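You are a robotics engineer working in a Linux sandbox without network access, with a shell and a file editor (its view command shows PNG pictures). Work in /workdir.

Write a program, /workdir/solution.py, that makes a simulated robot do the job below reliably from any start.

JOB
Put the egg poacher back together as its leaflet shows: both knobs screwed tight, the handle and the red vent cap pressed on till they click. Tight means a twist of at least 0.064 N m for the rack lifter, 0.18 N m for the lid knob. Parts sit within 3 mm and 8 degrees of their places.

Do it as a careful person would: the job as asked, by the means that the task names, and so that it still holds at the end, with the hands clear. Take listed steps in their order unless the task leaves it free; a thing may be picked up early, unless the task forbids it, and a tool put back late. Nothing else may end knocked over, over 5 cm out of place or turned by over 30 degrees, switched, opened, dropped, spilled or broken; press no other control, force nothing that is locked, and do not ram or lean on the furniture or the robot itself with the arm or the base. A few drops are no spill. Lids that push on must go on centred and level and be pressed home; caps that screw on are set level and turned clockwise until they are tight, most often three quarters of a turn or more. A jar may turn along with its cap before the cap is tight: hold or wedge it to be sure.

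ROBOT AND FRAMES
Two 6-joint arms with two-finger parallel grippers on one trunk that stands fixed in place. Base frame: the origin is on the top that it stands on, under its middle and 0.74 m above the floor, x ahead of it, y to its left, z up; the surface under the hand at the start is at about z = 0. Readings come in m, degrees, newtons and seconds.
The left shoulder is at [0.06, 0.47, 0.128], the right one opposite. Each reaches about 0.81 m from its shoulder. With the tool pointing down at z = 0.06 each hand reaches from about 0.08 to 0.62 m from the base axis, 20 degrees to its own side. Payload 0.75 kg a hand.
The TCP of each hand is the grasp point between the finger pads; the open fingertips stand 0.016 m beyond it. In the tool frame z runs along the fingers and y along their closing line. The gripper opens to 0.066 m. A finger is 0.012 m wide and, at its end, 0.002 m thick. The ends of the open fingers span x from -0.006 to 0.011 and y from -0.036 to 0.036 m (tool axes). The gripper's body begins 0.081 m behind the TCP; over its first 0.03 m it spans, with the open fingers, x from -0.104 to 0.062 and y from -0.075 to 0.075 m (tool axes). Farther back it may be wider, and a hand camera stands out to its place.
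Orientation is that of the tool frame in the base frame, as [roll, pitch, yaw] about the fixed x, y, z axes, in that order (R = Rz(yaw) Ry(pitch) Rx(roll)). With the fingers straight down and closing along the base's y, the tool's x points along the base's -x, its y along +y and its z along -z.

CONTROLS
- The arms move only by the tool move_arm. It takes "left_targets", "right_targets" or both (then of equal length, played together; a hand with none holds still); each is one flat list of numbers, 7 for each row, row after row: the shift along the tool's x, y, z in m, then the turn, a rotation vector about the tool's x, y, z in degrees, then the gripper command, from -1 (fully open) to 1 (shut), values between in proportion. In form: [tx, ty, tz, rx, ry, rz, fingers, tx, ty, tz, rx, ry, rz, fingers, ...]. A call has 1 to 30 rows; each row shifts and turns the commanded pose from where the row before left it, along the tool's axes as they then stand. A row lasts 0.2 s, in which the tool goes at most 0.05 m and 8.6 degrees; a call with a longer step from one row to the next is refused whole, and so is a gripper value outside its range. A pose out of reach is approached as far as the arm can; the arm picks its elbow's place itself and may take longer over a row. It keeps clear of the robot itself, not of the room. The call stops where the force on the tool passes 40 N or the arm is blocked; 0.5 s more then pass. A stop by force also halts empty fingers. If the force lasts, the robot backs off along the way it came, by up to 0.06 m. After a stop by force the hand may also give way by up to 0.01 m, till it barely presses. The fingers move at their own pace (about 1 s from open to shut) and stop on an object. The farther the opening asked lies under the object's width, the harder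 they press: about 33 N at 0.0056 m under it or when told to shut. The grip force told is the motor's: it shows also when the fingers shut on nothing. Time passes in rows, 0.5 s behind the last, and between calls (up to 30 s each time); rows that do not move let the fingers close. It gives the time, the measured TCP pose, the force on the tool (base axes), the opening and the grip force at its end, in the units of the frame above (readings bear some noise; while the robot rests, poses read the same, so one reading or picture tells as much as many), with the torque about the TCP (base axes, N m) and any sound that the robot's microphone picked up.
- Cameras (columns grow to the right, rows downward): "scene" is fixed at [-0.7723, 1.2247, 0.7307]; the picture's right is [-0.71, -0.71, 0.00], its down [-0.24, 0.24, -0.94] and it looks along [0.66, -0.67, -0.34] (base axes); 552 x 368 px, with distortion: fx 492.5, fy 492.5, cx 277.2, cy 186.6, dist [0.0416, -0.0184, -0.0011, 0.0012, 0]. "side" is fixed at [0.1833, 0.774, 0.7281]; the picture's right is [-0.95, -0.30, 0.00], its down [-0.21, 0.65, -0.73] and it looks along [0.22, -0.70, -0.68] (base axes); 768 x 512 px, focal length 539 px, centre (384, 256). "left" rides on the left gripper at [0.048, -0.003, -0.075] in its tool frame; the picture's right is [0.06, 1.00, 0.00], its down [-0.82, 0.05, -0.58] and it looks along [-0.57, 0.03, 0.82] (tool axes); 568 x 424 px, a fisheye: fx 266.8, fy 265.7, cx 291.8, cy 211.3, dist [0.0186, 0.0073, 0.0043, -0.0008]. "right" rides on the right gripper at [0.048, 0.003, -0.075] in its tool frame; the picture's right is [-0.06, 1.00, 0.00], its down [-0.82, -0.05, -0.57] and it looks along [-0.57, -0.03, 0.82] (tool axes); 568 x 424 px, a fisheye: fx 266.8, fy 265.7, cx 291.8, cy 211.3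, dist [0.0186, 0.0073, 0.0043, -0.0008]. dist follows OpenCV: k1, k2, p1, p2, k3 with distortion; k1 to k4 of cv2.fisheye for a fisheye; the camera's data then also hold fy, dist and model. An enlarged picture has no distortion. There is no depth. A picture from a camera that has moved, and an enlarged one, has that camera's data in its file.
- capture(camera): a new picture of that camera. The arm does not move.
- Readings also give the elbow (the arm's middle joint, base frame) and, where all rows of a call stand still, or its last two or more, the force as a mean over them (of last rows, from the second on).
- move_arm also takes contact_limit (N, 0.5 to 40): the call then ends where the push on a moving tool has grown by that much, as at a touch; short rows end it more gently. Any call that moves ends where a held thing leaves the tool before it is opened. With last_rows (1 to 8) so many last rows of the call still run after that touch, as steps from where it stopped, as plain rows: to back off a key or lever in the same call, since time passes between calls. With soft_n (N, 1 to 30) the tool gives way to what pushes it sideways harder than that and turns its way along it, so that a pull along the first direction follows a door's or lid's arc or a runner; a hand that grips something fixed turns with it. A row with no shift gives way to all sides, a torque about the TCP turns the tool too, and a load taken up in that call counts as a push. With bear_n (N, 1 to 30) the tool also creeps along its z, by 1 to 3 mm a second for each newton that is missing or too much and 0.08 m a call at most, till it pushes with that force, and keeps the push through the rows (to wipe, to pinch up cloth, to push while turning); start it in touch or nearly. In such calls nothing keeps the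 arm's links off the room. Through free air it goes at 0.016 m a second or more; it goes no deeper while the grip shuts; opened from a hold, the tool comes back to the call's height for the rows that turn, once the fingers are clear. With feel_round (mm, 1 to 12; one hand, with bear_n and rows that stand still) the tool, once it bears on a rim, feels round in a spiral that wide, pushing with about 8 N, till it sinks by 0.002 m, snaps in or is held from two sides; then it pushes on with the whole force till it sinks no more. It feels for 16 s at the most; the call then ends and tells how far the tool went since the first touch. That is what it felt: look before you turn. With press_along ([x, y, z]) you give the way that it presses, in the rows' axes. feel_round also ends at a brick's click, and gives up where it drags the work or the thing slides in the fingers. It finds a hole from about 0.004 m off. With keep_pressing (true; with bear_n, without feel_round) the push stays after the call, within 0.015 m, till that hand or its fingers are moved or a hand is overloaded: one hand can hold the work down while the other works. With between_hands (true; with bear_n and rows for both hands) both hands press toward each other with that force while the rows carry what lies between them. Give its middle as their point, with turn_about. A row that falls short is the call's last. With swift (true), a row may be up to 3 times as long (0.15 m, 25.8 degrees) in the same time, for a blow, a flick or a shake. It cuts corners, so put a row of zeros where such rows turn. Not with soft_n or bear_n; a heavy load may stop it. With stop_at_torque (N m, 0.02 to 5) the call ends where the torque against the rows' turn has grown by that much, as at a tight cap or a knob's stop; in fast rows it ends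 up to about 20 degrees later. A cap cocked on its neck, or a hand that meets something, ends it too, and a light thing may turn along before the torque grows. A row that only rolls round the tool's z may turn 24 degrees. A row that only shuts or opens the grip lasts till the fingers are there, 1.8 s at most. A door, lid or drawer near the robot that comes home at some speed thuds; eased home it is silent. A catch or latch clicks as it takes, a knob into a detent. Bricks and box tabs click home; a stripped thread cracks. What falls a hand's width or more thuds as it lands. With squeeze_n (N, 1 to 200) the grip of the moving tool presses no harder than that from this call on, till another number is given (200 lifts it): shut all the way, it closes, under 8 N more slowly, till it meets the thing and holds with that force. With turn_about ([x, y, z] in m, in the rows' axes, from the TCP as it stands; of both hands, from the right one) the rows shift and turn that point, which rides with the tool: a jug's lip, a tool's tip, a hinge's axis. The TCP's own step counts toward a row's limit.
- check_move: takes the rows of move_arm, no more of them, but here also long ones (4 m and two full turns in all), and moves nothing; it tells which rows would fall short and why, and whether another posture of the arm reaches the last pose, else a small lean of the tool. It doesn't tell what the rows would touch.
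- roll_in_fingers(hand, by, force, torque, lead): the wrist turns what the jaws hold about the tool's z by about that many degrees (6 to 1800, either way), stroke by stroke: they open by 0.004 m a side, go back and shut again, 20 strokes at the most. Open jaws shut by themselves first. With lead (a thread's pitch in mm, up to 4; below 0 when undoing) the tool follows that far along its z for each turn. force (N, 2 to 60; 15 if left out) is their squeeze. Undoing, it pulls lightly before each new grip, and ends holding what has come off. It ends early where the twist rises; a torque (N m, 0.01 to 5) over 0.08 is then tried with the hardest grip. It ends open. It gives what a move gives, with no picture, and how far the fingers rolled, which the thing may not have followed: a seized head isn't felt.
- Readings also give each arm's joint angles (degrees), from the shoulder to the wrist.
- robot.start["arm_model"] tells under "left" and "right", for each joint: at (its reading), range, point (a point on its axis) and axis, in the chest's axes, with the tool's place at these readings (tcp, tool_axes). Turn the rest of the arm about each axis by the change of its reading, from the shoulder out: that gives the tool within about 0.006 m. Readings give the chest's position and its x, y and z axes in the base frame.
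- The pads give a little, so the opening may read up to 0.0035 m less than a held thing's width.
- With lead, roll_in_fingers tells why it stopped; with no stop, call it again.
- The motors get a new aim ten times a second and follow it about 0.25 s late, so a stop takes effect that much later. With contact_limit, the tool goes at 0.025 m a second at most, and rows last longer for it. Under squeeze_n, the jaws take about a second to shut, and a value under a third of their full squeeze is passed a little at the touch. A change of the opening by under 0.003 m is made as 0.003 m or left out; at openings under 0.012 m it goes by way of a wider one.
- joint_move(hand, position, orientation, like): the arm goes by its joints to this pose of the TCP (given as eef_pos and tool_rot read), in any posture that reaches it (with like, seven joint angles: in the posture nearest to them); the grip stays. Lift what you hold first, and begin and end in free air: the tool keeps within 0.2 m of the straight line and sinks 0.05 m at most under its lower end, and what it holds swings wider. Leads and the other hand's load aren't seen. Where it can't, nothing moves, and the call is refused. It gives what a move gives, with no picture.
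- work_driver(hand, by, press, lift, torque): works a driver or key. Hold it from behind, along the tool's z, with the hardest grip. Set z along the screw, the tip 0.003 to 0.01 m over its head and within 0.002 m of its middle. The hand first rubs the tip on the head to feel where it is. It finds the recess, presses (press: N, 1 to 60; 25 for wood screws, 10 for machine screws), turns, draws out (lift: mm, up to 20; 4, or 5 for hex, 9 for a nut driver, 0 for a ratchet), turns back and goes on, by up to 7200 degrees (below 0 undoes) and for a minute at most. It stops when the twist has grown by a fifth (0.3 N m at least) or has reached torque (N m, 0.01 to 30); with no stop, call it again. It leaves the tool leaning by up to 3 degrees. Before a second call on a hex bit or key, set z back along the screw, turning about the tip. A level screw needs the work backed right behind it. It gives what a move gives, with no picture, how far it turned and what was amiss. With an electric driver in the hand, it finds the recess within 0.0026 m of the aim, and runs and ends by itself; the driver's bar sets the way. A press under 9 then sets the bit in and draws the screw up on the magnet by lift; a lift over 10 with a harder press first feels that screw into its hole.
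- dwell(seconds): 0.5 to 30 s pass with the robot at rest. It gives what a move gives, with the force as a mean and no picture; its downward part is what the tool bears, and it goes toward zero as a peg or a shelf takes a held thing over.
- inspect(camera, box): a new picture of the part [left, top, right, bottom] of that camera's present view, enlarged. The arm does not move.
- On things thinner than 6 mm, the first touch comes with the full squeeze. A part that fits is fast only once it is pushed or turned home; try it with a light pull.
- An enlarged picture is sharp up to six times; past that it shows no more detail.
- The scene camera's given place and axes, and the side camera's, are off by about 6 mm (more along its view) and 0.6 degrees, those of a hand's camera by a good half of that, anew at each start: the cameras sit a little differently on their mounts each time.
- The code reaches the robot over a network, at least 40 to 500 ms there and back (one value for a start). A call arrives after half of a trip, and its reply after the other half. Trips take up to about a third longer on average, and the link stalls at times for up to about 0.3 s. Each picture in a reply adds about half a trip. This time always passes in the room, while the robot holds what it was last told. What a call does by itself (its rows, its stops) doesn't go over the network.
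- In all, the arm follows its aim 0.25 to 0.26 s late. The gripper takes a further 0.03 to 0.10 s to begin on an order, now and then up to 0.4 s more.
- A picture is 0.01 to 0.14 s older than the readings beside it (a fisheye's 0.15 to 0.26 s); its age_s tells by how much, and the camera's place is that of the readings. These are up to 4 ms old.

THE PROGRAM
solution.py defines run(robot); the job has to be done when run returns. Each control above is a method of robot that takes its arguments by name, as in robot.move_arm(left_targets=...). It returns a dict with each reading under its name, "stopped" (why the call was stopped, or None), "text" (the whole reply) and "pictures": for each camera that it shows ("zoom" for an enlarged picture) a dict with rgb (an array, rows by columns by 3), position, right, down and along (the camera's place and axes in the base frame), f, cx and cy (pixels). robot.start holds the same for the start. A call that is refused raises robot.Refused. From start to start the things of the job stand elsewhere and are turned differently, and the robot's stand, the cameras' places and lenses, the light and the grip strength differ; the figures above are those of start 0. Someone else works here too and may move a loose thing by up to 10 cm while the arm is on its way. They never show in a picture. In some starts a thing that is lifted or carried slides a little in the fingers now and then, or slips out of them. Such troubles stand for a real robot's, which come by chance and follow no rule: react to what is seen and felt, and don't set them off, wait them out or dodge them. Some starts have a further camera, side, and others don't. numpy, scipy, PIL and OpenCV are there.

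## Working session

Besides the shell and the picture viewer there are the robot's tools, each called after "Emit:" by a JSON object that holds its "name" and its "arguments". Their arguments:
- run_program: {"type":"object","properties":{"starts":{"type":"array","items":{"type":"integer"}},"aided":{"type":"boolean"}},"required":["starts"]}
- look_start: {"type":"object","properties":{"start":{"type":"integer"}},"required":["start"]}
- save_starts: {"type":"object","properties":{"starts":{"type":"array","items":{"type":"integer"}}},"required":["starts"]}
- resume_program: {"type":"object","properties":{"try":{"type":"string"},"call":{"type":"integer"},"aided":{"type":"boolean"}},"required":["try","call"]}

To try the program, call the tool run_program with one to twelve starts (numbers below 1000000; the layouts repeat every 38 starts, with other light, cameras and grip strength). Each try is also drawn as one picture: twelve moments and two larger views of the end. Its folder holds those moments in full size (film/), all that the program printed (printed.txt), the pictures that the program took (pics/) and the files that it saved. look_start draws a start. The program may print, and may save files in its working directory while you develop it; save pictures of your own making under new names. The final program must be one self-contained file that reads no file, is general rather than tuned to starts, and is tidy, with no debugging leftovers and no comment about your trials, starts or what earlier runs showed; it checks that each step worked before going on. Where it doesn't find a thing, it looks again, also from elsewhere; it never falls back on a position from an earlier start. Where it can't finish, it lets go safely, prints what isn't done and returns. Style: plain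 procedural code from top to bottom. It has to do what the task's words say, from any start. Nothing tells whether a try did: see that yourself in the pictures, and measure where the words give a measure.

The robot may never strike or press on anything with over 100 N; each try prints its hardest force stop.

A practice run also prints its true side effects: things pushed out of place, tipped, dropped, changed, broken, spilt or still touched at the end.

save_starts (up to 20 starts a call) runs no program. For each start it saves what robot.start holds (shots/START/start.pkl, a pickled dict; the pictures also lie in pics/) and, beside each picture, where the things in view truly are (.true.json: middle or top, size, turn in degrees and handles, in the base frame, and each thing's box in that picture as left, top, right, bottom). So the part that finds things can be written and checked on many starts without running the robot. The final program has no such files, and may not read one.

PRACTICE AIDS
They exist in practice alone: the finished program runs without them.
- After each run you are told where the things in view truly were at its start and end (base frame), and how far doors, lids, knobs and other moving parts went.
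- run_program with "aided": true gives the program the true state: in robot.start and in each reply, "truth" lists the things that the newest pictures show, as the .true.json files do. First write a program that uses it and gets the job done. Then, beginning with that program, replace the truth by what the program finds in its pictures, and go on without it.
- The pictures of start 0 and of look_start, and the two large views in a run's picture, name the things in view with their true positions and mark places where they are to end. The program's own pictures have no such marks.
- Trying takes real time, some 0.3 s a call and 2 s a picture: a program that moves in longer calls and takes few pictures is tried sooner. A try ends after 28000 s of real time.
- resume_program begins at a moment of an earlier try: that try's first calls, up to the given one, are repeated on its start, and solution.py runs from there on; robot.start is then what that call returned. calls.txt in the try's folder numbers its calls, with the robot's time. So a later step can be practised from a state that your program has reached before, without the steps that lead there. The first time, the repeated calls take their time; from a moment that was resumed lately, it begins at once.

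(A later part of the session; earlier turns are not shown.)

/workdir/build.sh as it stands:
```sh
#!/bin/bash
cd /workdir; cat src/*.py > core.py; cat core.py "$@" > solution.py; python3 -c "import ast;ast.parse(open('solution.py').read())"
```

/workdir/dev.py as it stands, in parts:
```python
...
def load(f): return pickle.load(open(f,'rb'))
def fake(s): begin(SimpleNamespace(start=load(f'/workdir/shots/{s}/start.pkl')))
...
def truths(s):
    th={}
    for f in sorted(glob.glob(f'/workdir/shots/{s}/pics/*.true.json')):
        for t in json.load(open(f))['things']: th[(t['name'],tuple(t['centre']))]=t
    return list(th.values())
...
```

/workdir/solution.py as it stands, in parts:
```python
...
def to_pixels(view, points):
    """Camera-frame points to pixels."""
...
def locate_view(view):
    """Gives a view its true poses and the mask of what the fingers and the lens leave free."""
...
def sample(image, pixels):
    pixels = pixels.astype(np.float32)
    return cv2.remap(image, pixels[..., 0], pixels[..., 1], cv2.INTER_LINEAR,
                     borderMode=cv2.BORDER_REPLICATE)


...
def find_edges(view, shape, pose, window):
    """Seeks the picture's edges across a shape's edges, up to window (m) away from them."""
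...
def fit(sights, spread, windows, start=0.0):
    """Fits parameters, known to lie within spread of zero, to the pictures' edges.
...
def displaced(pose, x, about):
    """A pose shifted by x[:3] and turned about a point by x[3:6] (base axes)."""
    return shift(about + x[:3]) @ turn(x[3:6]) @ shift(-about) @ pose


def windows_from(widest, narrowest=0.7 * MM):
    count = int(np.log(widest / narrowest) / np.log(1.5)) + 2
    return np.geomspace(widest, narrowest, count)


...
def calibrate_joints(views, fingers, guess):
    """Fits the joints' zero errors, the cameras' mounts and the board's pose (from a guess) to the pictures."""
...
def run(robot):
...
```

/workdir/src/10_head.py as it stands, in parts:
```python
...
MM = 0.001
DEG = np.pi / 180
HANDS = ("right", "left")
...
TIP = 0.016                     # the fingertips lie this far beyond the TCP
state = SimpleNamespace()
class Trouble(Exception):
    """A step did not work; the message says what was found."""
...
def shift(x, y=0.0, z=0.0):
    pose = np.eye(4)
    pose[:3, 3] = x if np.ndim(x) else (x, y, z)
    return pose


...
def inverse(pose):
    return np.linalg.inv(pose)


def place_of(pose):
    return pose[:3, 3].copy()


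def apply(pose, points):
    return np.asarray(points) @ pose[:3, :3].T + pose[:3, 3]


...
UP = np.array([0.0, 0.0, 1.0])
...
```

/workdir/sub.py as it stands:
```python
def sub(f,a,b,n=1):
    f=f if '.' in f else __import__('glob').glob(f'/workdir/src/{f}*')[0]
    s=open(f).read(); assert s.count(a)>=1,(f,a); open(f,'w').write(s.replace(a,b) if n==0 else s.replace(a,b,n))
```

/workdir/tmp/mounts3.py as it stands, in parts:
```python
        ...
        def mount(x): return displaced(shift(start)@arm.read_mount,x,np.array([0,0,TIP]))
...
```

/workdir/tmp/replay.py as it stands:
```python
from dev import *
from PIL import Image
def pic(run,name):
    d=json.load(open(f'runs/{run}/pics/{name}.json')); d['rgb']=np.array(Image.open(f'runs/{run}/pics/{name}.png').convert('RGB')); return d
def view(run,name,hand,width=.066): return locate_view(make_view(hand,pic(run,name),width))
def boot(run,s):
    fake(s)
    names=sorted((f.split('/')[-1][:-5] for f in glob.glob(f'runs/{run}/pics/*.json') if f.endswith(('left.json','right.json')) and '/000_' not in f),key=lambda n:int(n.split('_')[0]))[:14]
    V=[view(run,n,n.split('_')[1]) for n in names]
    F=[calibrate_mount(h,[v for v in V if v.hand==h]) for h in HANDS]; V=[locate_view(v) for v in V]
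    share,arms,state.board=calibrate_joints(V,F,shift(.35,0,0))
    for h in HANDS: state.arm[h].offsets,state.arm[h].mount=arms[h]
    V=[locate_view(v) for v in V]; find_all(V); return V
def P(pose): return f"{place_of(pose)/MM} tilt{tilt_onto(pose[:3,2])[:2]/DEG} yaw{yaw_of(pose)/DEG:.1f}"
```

```bash
cd /workdir; cat src/70_steps.py
```

```text
# ---------------------------------------------------------------- fitting the parts

def fitting(base, seat, entry, rest, press=0, twist=0, peek=(30, 0)):
    """How a part is fitted (mm): its base and its seat there, how far above the seat it first meets
    the base and where it comes to rest, the push (N) or the twist (N m) that takes it home from there,
    and the shift along the tool's x and y from which the seat shows past the part."""
    return SimpleNamespace(base=base, seat=shift(MM * np.array(seat)), entry=entry * MM, rest=rest * MM,
                           press=press, twist=twist, peek=MM * np.array([*peek, 0]))


FITS = {
    "rack": fitting("pan", (0, 0, 28), 30, 0, peek=(0, 0)),
    "handle": fitting("pan", (178.5, 0, 36), 12, 5, press=22, peek=(-30, 45)),
    "cup": fitting("rack", (50, 0, -17.5), 27, 0),
    "lifter": fitting("rack", (0, 0, 8.5), 11, 6, twist=0.11),
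    "lid": fitting("pan", (0, 0, 52), 7, 0, peek=(0, 0)),
    "cap": fitting("lid", (0, 46, 24.2), 8.5, 1, press=16),
    "guard": fitting("lid", (0, 0, 22.3), 17.5, 0),
    "knob": fitting("lid", (0, 0, 30.3), 10, 5, twist=0.27),
}
# Where the fingertips press on a part that has to click, and how far apart they are.
PRESS_SPOT = {"handle": ((-0.063, 0, 0.0176), 0.012), "cap": ((0, 0, 0.0139), 0.004)}
PLAY = 1.5 * MM                 # how far a fitted part may sit off its seat's axis
PAN_REACH = 0.548               # the pan's axis must be this near the right shoulder for screwing


def bear_down(hand, rows, force, rotate=(0, 0, 0), **options):
    nudge(hand, np.zeros(3), rotate, rows, bear_n=force, press_along=[float(x) for x in -tool(hand)[2, :3]], **options)


def is_in_place(thing, base, view):
    """Looks past a part in the fingers where its base is; tells whether the view shows that.

    A cup may hide most of the rack, which goes with the pan; for the handle, the pan's tongue has to show.
    """
    marks = [base, the("pan")] if thing.kind == "cup" else [base]
    if all(refit(mark, [view], side=3 * MM, height=1.5 * MM, yaw=2 * DEG) < 0.33 for mark in marks):
        return False
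    if thing.kind != "handle":
        return True
    share, pose = find_yaw(base, [view])
    return share > 0.5 and abs(yaw_of(inverse(base.pose) @ pose)) < 0.5 * DEG


def offer(hand, base, seat):
    """Slides the part in the fingers onto its seat, as far as it goes freely."""
    thing = state.load
    how = FITS[thing.kind]

    def goal(above):
        return shift(0, 0, above) @ levelled(base.pose) @ seat @ inverse(state.in_hand)

    for _ in range(3):
        hovers = [shift(goal(0)[:3, :3] @ (how.peek * [1, side, 1]) * LEVEL) @ goal(how.entry + 0.03)
                  for side in (1, -1)]
        travel(hand, min(hovers, key=lambda pose: strain(hand, pose)))
        refit_held(hand)
        wide = thing.kind in ("rack", "lid", "cup")
        view = look_at(hand, apply(goal(0), state.grasp.on_tool), 0.15 if wide else 0.075)
        if not is_in_place(thing, base, past_load(view)):
            raise Trouble(f"the {base.kind} is no longer where it was")
        move(hand, goal(how.entry + 0.02), tries=1)
        centre_on(hand, goal(0), within=1 * MM)
        sink_to(hand, goal(how.entry + 5 * MM))
        refit_held(hand)
        centre_on(hand, goal(0), within=1 * MM if wide else 0.4 * MM)
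        by, rotate = correction(hand, goal(0))
        if norm(by[:2]) > 4 * MM or norm(rotate) > 5 * DEG:
            raise Trouble(f"the {thing.kind} could not be lined up with its seat")
        state.heard = ""
        end = goal(how.rest + state.grasp.drop)
        enough = max(2.5 * MM, 0.3 * (how.entry - how.rest))
        sink_to(hand, end)
        if height_over(hand, end) > enough and thing.kind not in STEEL:
            relax(hand)
            bear_down(hand, 2, 10, feel_round=3)
        if height_over(hand, end) < enough:
            return
        relax(hand)
        rise(hand, 0.02)
    raise Trouble(f"the {thing.kind} did not go onto the {base.kind}")


def has_clicked():
    return state.heard.rfind("snap") > state.heard.rfind("pop")


def press_on_top(hand, thing):
    """Presses a part that has been let go with the fingertips; so it is free to line itself up."""
    spot, width = PRESS_SPOT[thing.kind]
    held = thing.pose @ inverse(state.in_hand)
    goal = shift(apply(thing.pose, spot) - apply(held, (0.004, 0, TIP))) @ held
    set_fingers(hand, width)
    centre_on(hand, goal, within=1 * MM)
    sink_to(hand, goal)
    for force in range(FITS[thing.kind].press, 31, 2):
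        if not has_clicked():
            bear_down(hand, 5, force)
    relax(hand)
    rise(hand, 0.03)


def press_home(hand, seated):
    """Presses the part in the fingers down till it clicks, and lets it go."""
    thing = state.load
    bear_down(hand, 10, FITS[thing.kind].press)
    if not has_clicked() and height_over(hand, seated @ inverse(state.in_hand)) > 4 * MM:
        raise Trouble(f"the {thing.kind} does not go down onto its seat")
    let_go(hand, 0.02)
    if not has_clicked():
        press_on_top(hand, thing)
    if not has_clicked():
        raise Trouble(f"the {thing.kind} did not click")


def resting(thing, seat):
    """Where a part comes to rest that is let go on this seat."""
    how = FITS[thing.kind]
    return levelled(the(how.base).pose) @ shift(0, 0, how.rest) @ seat


def sits_on(thing, seat, turned):
    """Whether a part, as last seen, rests on this seat, turned by no more than that.

    A cup that is level and that low can only be in its hole.
    """
    miss = inverse(resting(thing, seat)) @ thing.pose
    aside, lean = (0.012, 2.5 * DEG) if thing.kind == "cup" else (5 * MM, 3 * MM / RADIUS[thing.kind])
    return (norm(place_of(miss)[:2]) < aside and miss[2, 3] < 4 * MM and tilt_of(miss) < lean
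            and (thing.kind in ROUND or abs(yaw_of(miss)) < turned))


def note_fitted(thing, seat):
    """Notes a part as fitted. It has little play on its seat; if it is seen farther off, the pan has moved."""
    miss = (place_of(thing.pose) - place_of(resting(thing, seat))) * LEVEL
    carry(the("pan"), shift(miss * (1 - PLAY / max(norm(miss), PLAY))))
    thing.base = the(FITS[thing.kind].base)


def is_seen_on(hand, thing, seat):
    """Looks from where the hand is whether a part that has been let go sits where it should."""
    view = look_at(hand, middle_of(thing), max(RADIUS[thing.kind] + 0.03, 0.08))
    thing.pose = resting(thing, seat)
    if thing.kind != "lid":
        refit(the(FITS[thing.kind].base), [view], side=3 * MM, yaw=1 * DEG)
        thing.pose = resting(thing, seat)
    share = refit(thing, [view], side=3 * MM, height=2.5 * MM, tilt=2 * DEG)
    return share > 0.4 and sits_on(thing, seat, 4 * DEG)


def fit_part(thing, seats):
    """One attempt to take a loose part to one of these seats; tells whether it is there now."""
    how = FITS[thing.kind]
    base = the(how.base)
    examine(thing)
    if not how.press and any(norm(place_of(thing.pose) - place_of(resting(thing, seat))) < 0.015 for seat in seats):
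        examine(base, state.working)
        for seat in seats:
            if sits_on(thing, seat, 5 * DEG):
                note_fitted(thing, seat)
                return True
    goals = [base.pose @ seat for seat in seats]
    way = best_way([way for way in ways_to_pick(thing) if way.grasp.fits], goals)
    if way is None:
        if not (onward := ways_to_seat(thing.kind, goals)):
            raise Trouble(f"the seat of the {thing.kind} is out of reach")
        make_way(thing, onward)
        return False
    seat = inverse(base.pose) @ way.goal
    pick(thing, way)
    offer(way.hand, base, seat)
    if how.press:
        press_home(way.hand, levelled(base.pose) @ seat)
        thing.pose = base.pose @ seat
    else:
        let_go(way.hand, 0.009 if thing.kind == "cup" else 0.02)
        if not is_seen_on(way.hand, thing, seat):
            return False
    note_fitted(thing, seat)
    return True


def persist(what, attempt, *arguments):
    """Repeats an attempt till it has a result, and returns that; clears up after each trouble."""
    troubles, shaken = 0, False
    for _ in range(12):
        try:
            if shaken:
                shaken = False
                examine(the("lid") if the("lid").base else the("pan"), sides=3)
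            if result := attempt(*arguments):
                return result
        except Trouble as trouble:
            print(f"{what}: {trouble}")
            free_the_hand()
            troubles, shaken = troubles + 1, True
            if troubles == 5:
                break
    raise Trouble(f"{what} could not be done")


def install(kind, thing=None, seat=None):
    seats = twins(kind, FITS[kind].seat if seat is None else seat)
    persist(f"fitting the {kind}", fit_part, thing or the(kind), seats)


# ---------------------------------------------------------------- moving the pan

def in_the_way(goal):
    """The room that the pan and its handle need to stand at the goal, and the parts in that room."""
    pan = the("pan")
    path = [make_thing("pan", shift(t * (place_of(goal) - place_of(pan.pose))) @ pan.pose) for t in (0.3, 0.65, 1)]
    room = path + [make_thing("handle", goal @ FITS["handle"].seat)]
    blockers = []
    for thing in loose():
        tall = height_map(state.things, extra=path if thing.kind == "handle" else room) > 0.045
        gaps = distance_from(tall & (height_map(state.things) <= 0.045))
        nearest = height_at(gaps, apply(thing.pose, POINTS[thing.kind])).min()
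        if nearest < 6 * MM or height_at(gaps, middle_of(thing)) < 0.032:
            blockers.append(thing)
    return room, blockers


def pan_goal():
    """Where the right arm can turn the knobs: near the pan's place, with little in the way."""
    pan = the("pan")
    out = (place_of(pan.pose) - SHOULDER["right"]) * LEVEL
    if 0.4 < norm(out) < PAN_REACH + 6 * MM:
        return pan.pose
    steps = [PAN_REACH * heading(bearing(out) + swing * DEG) - out for swing in (0, 1, -1, 2, -2, 3, -3)]
    best = min(steps, key=lambda step: norm(step) / 0.015 + len(in_the_way(shift(step) @ pan.pose)[1]))
    return shift(best) @ pan.pose


def drag_pan(goal):
    """Pinches the pan's rim and draws it to the goal."""
    pan, hand = the("pan"), "right"
    step = place_of(goal) - place_of(pan.pose)
    way = heading(bearing(step))
    pinch = min((tool_at(0.0965 * way + [0, 0, 0.052], bearing(way) + side * np.pi / 2) @ shift(-0.0035, 0, -0.011)
                 for side in (1, -1)), key=lambda pose: strain(hand, shift(place_of(pan.pose)) @ pose))
    travel(hand, shift(place_of(pan.pose) + [0, 0, 0.045]) @ pinch)
    if refit(pan, [look(hand)], side=3 * MM, yaw=1 * DEG) < 0.3:
        raise Trouble("the pan is no longer where it was")
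    set_fingers(hand, 0.02)
    start = shift(place_of(pan.pose)) @ pinch
    centre_on(hand, start, within=1.5 * MM)
    sink_to(hand, start)
    set_fingers(hand, 0)
    start = tool(hand)
    for _ in range(20):
        by = correction(hand, shift(step) @ start)[0]
        if norm(by[:2]) < 2 * MM or not nudge(hand, by * min(1, 0.012 / norm(by)), rows=2):
            break
    set_pose(pan, shift((place_of(tool(hand)) - place_of(start)) * LEVEL) @ pan.pose)
    relax(hand)
    set_fingers(hand, 0.02)
    rise(hand, 0.04)


def place_pan():
    """One round of clearing the pan's way and drawing it into reach; tells whether it stands there."""
    examine(the("pan"), "right")
    goal = pan_goal()
    state.reserved, blockers = in_the_way(goal)
    for thing in blockers:
        examine(thing)
        if among(thing, in_the_way(goal)[1]):
            make_way(thing)
    if in_the_way(goal)[1]:
        return False
    if goal is the("pan").pose:
        return True
    drag_pan(goal)
    return False


# ---------------------------------------------------------------- screwing

HEAD = {"lifter": (0.025, 0.021), "knob": (0.028, 0.037)}      # the TCP's height over the foot; the width
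BEARING = {"lifter": 5, "knob": 9}      # the push (N) while a knob is run down
STROKE = 255 * DEG


def stand_over(thing, roll):
    """Brings the open fingers round a knob, on its axis, with the wrist at this roll."""
    hand = "right"
    place = place_of(thing.pose) + [0, 0, HEAD[thing.kind][0]]
    if abs(wrist_roll(hand) - roll) > 10 * DEG:
        roll_to(hand, roll, 23 * DEG)
    goal = tool_at(place, yaw_of(tool(hand) @ DOWN))
    if tool(hand)[2, 3] < place[2] - 2 * MM:
        move(hand, shift(0, 0, 3 * MM) @ goal, within=3 * MM, tries=2)
    centre_on(hand, goal, within=0.8 * MM)
    sink_to(hand, goal, short=1.5 * MM, most=8)


def stroke(thing, angle, pace, force, twist):
    """Grips a knob, turns it bearing down, opens and turns back; tells whether the twist stopped it."""
    hand, count = "right", round(angle / pace)
    back = int(angle / (23.5 * DEG)) + 1
    loose_grip = grip_for(HEAD[thing.kind][1] + 0.013)
    rows = ([(np.eye(4), 1)] + [(spin(angle / count), 1)] * count + [(shift(0, 0, -3 * MM), loose_grip)]
            + [(spin(-angle / back), loose_grip)] * back)
    if play(hand, rows, bear_n=force, stop_at_torque=twist):
        return False
    reason = state.reply["stopped"]
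    state.arm[hand].grip = 1
    relax(hand)
    set_fingers(hand, HEAD[thing.kind][1] + 0.013)
    if "torque" not in reason:
        raise Trouble(f"the hand was stopped: {reason}")
    return True


def come_over(thing):
    """Brings the right hand over a knob and looks where that stands."""
    hand, base = "right", thing.base
    out = place_of(thing.pose) - SHOULDER[hand]
    take_turn(hand)
    set_fingers(hand, FULL_OPENING)
    travel(hand, tool_at(place_of(thing.pose) + [0, 0, 0.065] - 0.02 * heading(bearing(out)), bearing(out)))
    if refit(thing, [look_at(hand, middle_of(thing), 0.045)], side=3 * MM, height=0.5 * MM) < 0.4:
        raise Trouble(f"the {thing.kind} is not on the {base.kind}")
    move(hand, tool_at(place_of(thing.pose) + [0, 0, 0.05], bearing(out)), tries=1)
    set_fingers(hand, HEAD[thing.kind][1] + 0.013)


def is_tight(thing):
    """Tries a knob with a slow turn, pressing its base down firmly; tells whether that met the twist needed."""
    stand_over(thing, -30 * DEG)
    return stroke(thing, 50 * DEG, 2 * DEG, 15, FITS[thing.kind].twist)


def screw_down(thing):
    """Turns a knob till it is tight."""
    how = FITS[thing.kind]
    come_over(thing)
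    lowest = (thing.base.pose @ how.seat)[2, 3]
    for _ in range(16):
        stand_over(thing, -STROKE / 2)
        if stroke(thing, STROKE, 15 * DEG, BEARING[thing.kind], 0.8 * how.twist) and is_tight(thing):
            thing.pose[2, 3] = lowest
            rise("right", 0.035)
            return True
        thing.pose[2, 3] = max(thing.pose[2, 3] - 0.7 * MM, lowest)
    raise Trouble(f"the {thing.kind} does not get tight")


def square_up(thing):
    """Looks how a knob's base is turned to the pan; if it is off, lifts it by the knob, turns it and tightens again."""
    hand, base, pan = "right", thing.base, the("pan")
    examine(base, hand)
    examine(the("handle"), hand)
    pan.pose = shift(place_of(pan.pose)) @ spin(bearing(place_of(the("handle").pose) - place_of(base.pose)))
    off = wrap(yaw_of(base.pose) - yaw_of(pan.pose), np.pi / 2 if base.kind == "rack" else 2 * np.pi)
    if abs(off) < 3 * DEG:
        return True
    come_over(thing)
    stand_over(thing, -off / 2)
    set_fingers(hand, 0)
    start = tool(hand)
    for _ in range(8):
        if height_over(hand, start) < 1.5 * MM:
            nudge(hand, 2.5 * MM * UP)
    roll_to(hand, wrist_roll(hand) + off, 5 * DEG)
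    set_pose(base, base.pose @ spin(-off))
    sink_to(hand, start @ spin(off), short=0.5 * MM, most=8)
    relax(hand)
    set_fingers(hand, HEAD[thing.kind][1] + 0.013)
    tight = is_tight(thing)
    rise(hand, 0.035)
    if not tight:
        screw_down(thing)
    return False


def screw_on(kind):
    install(kind)
    persist(f"tightening the {kind}", screw_down, the(kind))
    persist(f"squaring the {FITS[kind].base}", square_up, the(kind))


# ---------------------------------------------------------------- the job

CUP_SEATS = [spin(yaw) @ FITS["cup"].seat for yaw in ANY_YAW[3::6]]


def check(kind, hand):
    return persist(f"looking at the {kind}", examine, the(kind), hand)


def install_cups():
    """The cups nearest to the right arm go into the holes farthest from the left one."""
    for seat in sorted(CUP_SEATS, key=lambda seat: -norm(place_of(the("rack").pose @ seat) - SHOULDER["left"])):
        install("cup", min(loose("cup"), key=lambda cup: norm(middle_of(cup) - SHOULDER["right"])), seat)


def turned_cups():
    """The cups in the rack that lean or whose tabs do not point outward, each with its seat."""
    views, turned = check("rack", "right"), []
    for cup in [thing for thing in state.things if thing.kind == "cup"]:
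        seat = min(CUP_SEATS, key=lambda seat: norm(place_of(resting(cup, seat)) - place_of(cup.pose)))
        pose, cup.base = cup.pose, None
        refit(cup, views, side=3 * MM, height=2.5 * MM, tilt=2 * DEG)
        cup.pose = find_yaw(cup, views)[1]
        if not sits_on(cup, seat, 4.5 * DEG):
            turned.append((cup, seat))
        cup.pose, cup.base = pose, the("rack")
    return turned


def install_lifter():
    """Screws the lifter on; cups that have crept in their holes are set in anew, till none has to be taken out."""
    screw_on("lifter")
    for _ in range(6):
        state.taken_from = None
        for cup, seat in turned_cups():
            cup.base = None
            install("cup", cup, seat)
        if state.taken_from is None:
            return
        persist("squaring the rack", square_up, the("lifter"))
    raise Trouble("the cups do not stay in their places")


def install_rack():
    check("pan", "right")
    install("rack")


def install_handle():
    persist("bringing the pan into reach", place_pan)
    install("handle")
    persist("keeping the pan in reach", place_pan)
    state.reserved = []
    check("rack", "right")


def install_lid():
    check("pan", "left")
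    install("lid")


STEPS = [
    ("finding the parts", lambda: find_all(calibrate())),
    ("the rack", install_rack),
    ("the handle", install_handle),
    ("the cups", install_cups),
    ("the rack lifter", install_lifter),
    ("the lid", install_lid),
    ("the vent cap", lambda: install("cap")),
    ("the finger guard", lambda: install("guard")),
    ("the lid knob", lambda: screw_on("knob")),
]


def run(robot):
    begin(robot)
    for done, (name, step) in enumerate(STEPS):
        try:
            step()
        except Trouble as trouble:
            print(f"Stopped: {trouble}. Not done: {', '.join(name for name, _ in STEPS[done:])}.")
            break
    else:
        print("The egg poacher is put together.")
    try:
        take_turn(None)
    except Trouble as trouble:
        print(f"The hand could not be parked: {trouble}.")
```

```bash
cd /workdir; ./py - <<'EOF'
from sub import sub
sub('40','''def calibrate_mount(hand, views):
    """Finds where the camera sits on the hand from the fingertips in the mean of its views."""
''','''def contrast(view, shape, pose):
    """How much darker a picture is just inside a shape's outline than just outside it."""
    edges = find_edges(view, shape, pose, 0)
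    pixels = to_pixels(view, apply(pose, edges.points))[None]
    return np.mean(sample(view.image, pixels + 2.5 * edges.across) - sample(view.image, pixels - 2.5 * edges.across))


def calibrate_mount(hand, views):
    """Finds where the camera sits on the hand from the fingertips in the mean of its views.

    The cut-outs in the fingers have edges like the outline, but with less contrast.
    """
''')
sub('40','''        x, share = fit(lambda x: [(blend, shape, inverse(shift(start + x) @ arm.read_mount))],
                       [4 * MM] * 3, windows_from(7 * MM))
        return share, shift(start + x) @ arm.read_mount
''','''        def mount(x):
            return displaced(shift(start) @ arm.read_mount, x, TIP * UP)

        x, _ = fit(lambda x: [(blend, shape, inverse(mount(x)))], [4 * MM] * 3 + [0.4 * DEG] * 3, windows_from(7 * MM))
        return contrast(blend, shape, inverse(mount(x))), mount(x)
''')
sub('40','''part[6:], np.array([0, 0, TIP])))''','''part[6:], TIP * UP))''')
sub('40','''    for aside in (0, 0.06, -0.06):
        share, arms, state.board = calibrate_joints(views, fingers, shift(0.35, aside, 0))
        if share > 0.6:
            break
    else:
        raise Trouble("the board's edges were not found")
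''','''    share, arms, state.board = max((calibrate_joints(views, fingers, shift(0.35, aside, 0))
                                    for aside in (0, 0.04, -0.04)), key=first)
    if share < 0.6:
        raise Trouble("the board's edges were not found")
''')
EOF
grep -n "^UP\|^TIP" src/10_head.py; ./build.sh; awk 'length>120' solution.py
cat > tmp/mounts4.py <<'EOF'
sys_=__import__('sys'); sys_.path.insert(0,'/workdir/tmp')
from replay import *
from multiprocessing import Pool
import os
def one(run):
    names=sorted((f.split('/')[-1][:-5] for f in glob.glob(f'runs/{run}/pics/*.json') if f.endswith(('left.json','right.json')) and '/000_' not in f),key=lambda n:int(n.split('_')[0]))[:14]
    s=int(run.split('start')[1])
    if not os.path.exists(f'shots/{s}'): return None
    fake(s)
    V=[view(run,n,n.split('_')[1]) for n in names]
    F=[calibrate_mount(h,[v for v in V if v.hand==h]) for h in HANDS]; V=[locate_view(v) for v in V]
    out=run; R=[]
    for aside in (0,.04,-.04):
        share,arms,board=calibrate_joints(V,F,shift(.35,aside,0)); R.append((share,arms,board))
        out+=f" | {share:.3f} {place_of(board)[:2]/MM}"
    b=[t for t in truths(s) if t['name']=='poacher board'][0]['centre']
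    return out+f' true {b[:2]}'
runs=[r for r,_ in load('tmp/blends.pkl')]
with Pool(2) as p:
    for r in p.imap(one,runs):
        if r: print(r,flush=True)
EOF
time ./py tmp/mounts4.py
```

```text
17:UPPER_ARM, FOREARM, WRIST_TO_TCP = 0.30585, 0.3, 0.1998
19:TIP = 0.016                     # the fingertips lie this far beyond the TCP
103:UP = np.array([0.0, 0.0, 1.0])
033_start1 | 0.815 [351.74  19.45] | 0.815 [351.77  19.44] | 0.815 [351.75  19.45] true [0.35, 0.015]
033_start10 | 0.865 [351.71  17.4 ] | 0.866 [351.72  17.4 ] | 0.868 [351.72  17.4 ] true [0.35, 0.015]
033_start11 | 0.879 [349.37  43.32] | 0.879 [349.34  43.33] | 0.878 [349.34  43.32] true [0.349, 0.041]
033_start12 | 0.826 [351.72  18.15] | 0.825 [351.7   18.14] | 0.825 [351.72  18.14] true [0.35, 0.015]
033_start13 | 0.820 [354.06  44.04] | 0.820 [354.06  44.06] | 0.820 [354.09  44.04] true [0.354, 0.044]
033_start3 | 0.890 [349.63  15.32] | 0.890 [349.63  15.32] | 0.888 [349.64  15.33] true [0.35, 0.015]
033_start4 | 0.804 [353.5  16.4] | 0.801 [353.48  16.45] | 0.803 [353.49  16.41] true [0.35, 0.015]
033_start5 | 0.886 [353.04  18.39] | 0.886 [353.04  18.39] | 0.883 [353.03  18.4 ] true [0.35, 0.015]
033_start7 | 0.844 [345.37  18.05] | 0.846 [345.39  18.06] | 0.843 [345.4   18.07] true [0.35, 0.015]
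033_start8 | 0.922 [348.26  16.29] | 0.922 [348.28  16.29] | 0.921 [348.26  16.28] true [0.35, 0.015]
044_start38 | 0.879 [348.2  -17.11] | 0.881 [348.19 -17.12] | 0.880 [348.19 -17.12] true [0.35, -0.016]
044_start40 | 0.882 [349.82  10.67] | 0.881 [349.79  10.68] | 0.883 [349.85  10.65] true [0.35, 0.015]
044_start42 | 0.827 [353.89  16.15] | 0.826 [353.88  16.17] | 0.825 [353.85  16.15] true [0.35, 0.015]
044_start45 | 0.847 [345.73  18.71] | 0.842 [345.74  18.71] | 0.844 [345.68  18.69] true [0.35, 0.015]
044_start48 | 0.895 [351.24  16.33] | 0.899 [351.26  16.32] | 0.898 [351.23  16.36] true [0.35, 0.015]
044_start52 | 0.851 [343.14  16.57] | 0.848 [343.13  16.54] | 0.845 [343.13  16.56] true [0.35, 0.015]
044_start55 | 0.867 [352.16  11.72] | 0.865 [352.17  11.74] | 0.868 [352.12  11.7 ] true [0.35, 0.015]
044_start64 | 0.882 [346.85  17.28] | 0.882 [346.81  17.3 ] | 0.883 [346.8   17.32] true [0.35, 0.015]
045_start28 | 0.880 [348.39  15.7 ] | 0.879 [348.42  15.74] | 0.879 [348.42  15.74] true [0.35, 0.015]
045_start29 | 0.862 [352.79  19.54] | 0.860 [352.77  19.56] | 0.863 [352.77  19.56] true [0.35, 0.015]
045_start30 | 0.868 [350.57 -33.08] | 0.868 [350.59 -33.07] | 0.869 [350.59 -33.1 ] true [0.35, -0.035]
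045_start31 | 0.840 [350.47  15.34] | 0.839 [350.48  15.33] | 0.841 [350.52  15.35] true [0.35, 0.015]
045_start32 | 0.796 [355.5   18.22] | 0.794 [355.49  18.25] | 0.797 [355.5   18.25] true [0.354, 0.016]
045_start33 | 0.875 [347.19  16.11] | 0.872 [347.18  16.11] | 0.875 [347.2   16.11] true [0.35, 0.015]
045_start34 | 0.839 [356.59  15.83] | 0.841 [356.97  16.12] | 0.844 [356.46  15.71] true [0.35, 0.015]
045_start35 | 0.889 [345.33  12.52] | 0.890 [345.32  12.54] | 0.889 [345.28  12.5 ] true [0.35, 0.015]
045_start36 | 0.844 [352.71  12.23] | 0.844 [352.75  12.27] | 0.843 [352.71  12.21] true [0.35, 0.015]
045_start37 | 0.919 [341.8   16.83] | 0.921 [341.79  16.84] | 0.918 [341.76  16.84] true [0.35, 0.015]
061_start76 | 0.889 [348.08 -16.81] | 0.889 [348.12 -16.82] | 0.887 [348.09 -16.82] true [0.35, -0.016]
062_start88 | 0.831 [352.15  18.18] | 0.833 [352.13  18.16] | 0.833 [352.16  18.15] true [0.35, 0.015]
062_start90 | 0.870 [342.01  16.08] | 0.868 [341.97  16.08] | 0.870 [342.02  16.03] true [0.35, 0.015]
062_start94 | 0.895 [349.88   8.7 ] | 0.893 [350.05   8.86] | 0.893 [349.91   8.76] true [0.35, 0.015]
062_start96 | 0.844 [359.56  16.18] | 0.845 [359.58  16.18] | 0.847 [359.6  16.2] true [0.35, 0.015]
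064_start142 | 0.854 [348.32  16.36] | 0.854 [348.43  16.44] | 0.856 [348.42  16.37] true [0.35, 0.015]
064_start145 | 0.849 [350.17  14.13] | 0.847 [350.17  14.11] | 0.848 [350.14  14.09] true [0.35, 0.015]
065_start148 | 0.823 [356.11  15.59] | 0.823 [356.13  15.6 ] | 0.821 [356.14  15.59] true [0.35, 0.015]
065_start150 | 0.831 [352.1   13.23] | 0.832 [352.08  13.23] | 0.833 [352.1   13.25] true [0.35, 0.015]
065_start152 | 0.848 [348.26 -17.41] | 0.851 [348.28 -17.43] | 0.851 [348.24 -17.43] true [0.35, -0.016]
065_start155 | 0.876 [349.11  15.27] | 0.877 [349.11  15.3 ] | 0.877 [349.1   15.29] true [0.35, 0.015]
065_start158 | 0.871 [350.69  18.2 ] | 0.872 [350.73  18.19] | 0.873 [350.72  18.2 ] true [0.353, 0.017]
067_start159 | 0.876 [345.33  18.82] | 0.875 [345.35  18.83] | 0.876 [345.33  18.81] true [0.35, 0.015]
067_start161 | 0.858 [351.23 -35.72] | 0.858 [351.24 -35.68] | 0.861 [351.26 -35.75] true [0.35, -0.035]
067_start163 | 0.890 [349.87  43.99] | 0.889 [349.88  43.99] | 0.888 [349.91  44.  ] true [0.349, 0.042]
067_start164 | 0.818 [351.82  17.4 ] | 0.817 [351.77  17.37] | 0.816 [351.75  17.37] true [0.35, 0.015]
070_start171 | 0.882 [358.19   2.82] | 0.882 [358.25   2.79] | 0.881 [358.26   2.79] true [0.354, 0.004]
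070_start179 | 0.891 [341.45  16.32] | 0.888 [341.38  16.37] | 0.889 [341.41  16.37] true [0.35, 0.015]
real	2m56.922s
user	5m44.323s
sys	0m1.706s
```

```bash
cd /workdir; cp solution.py tmp/sol_final_e.py; python3 -c "import ast;ast.parse(open('solution.py').read())"
```

```text
(no output)
```

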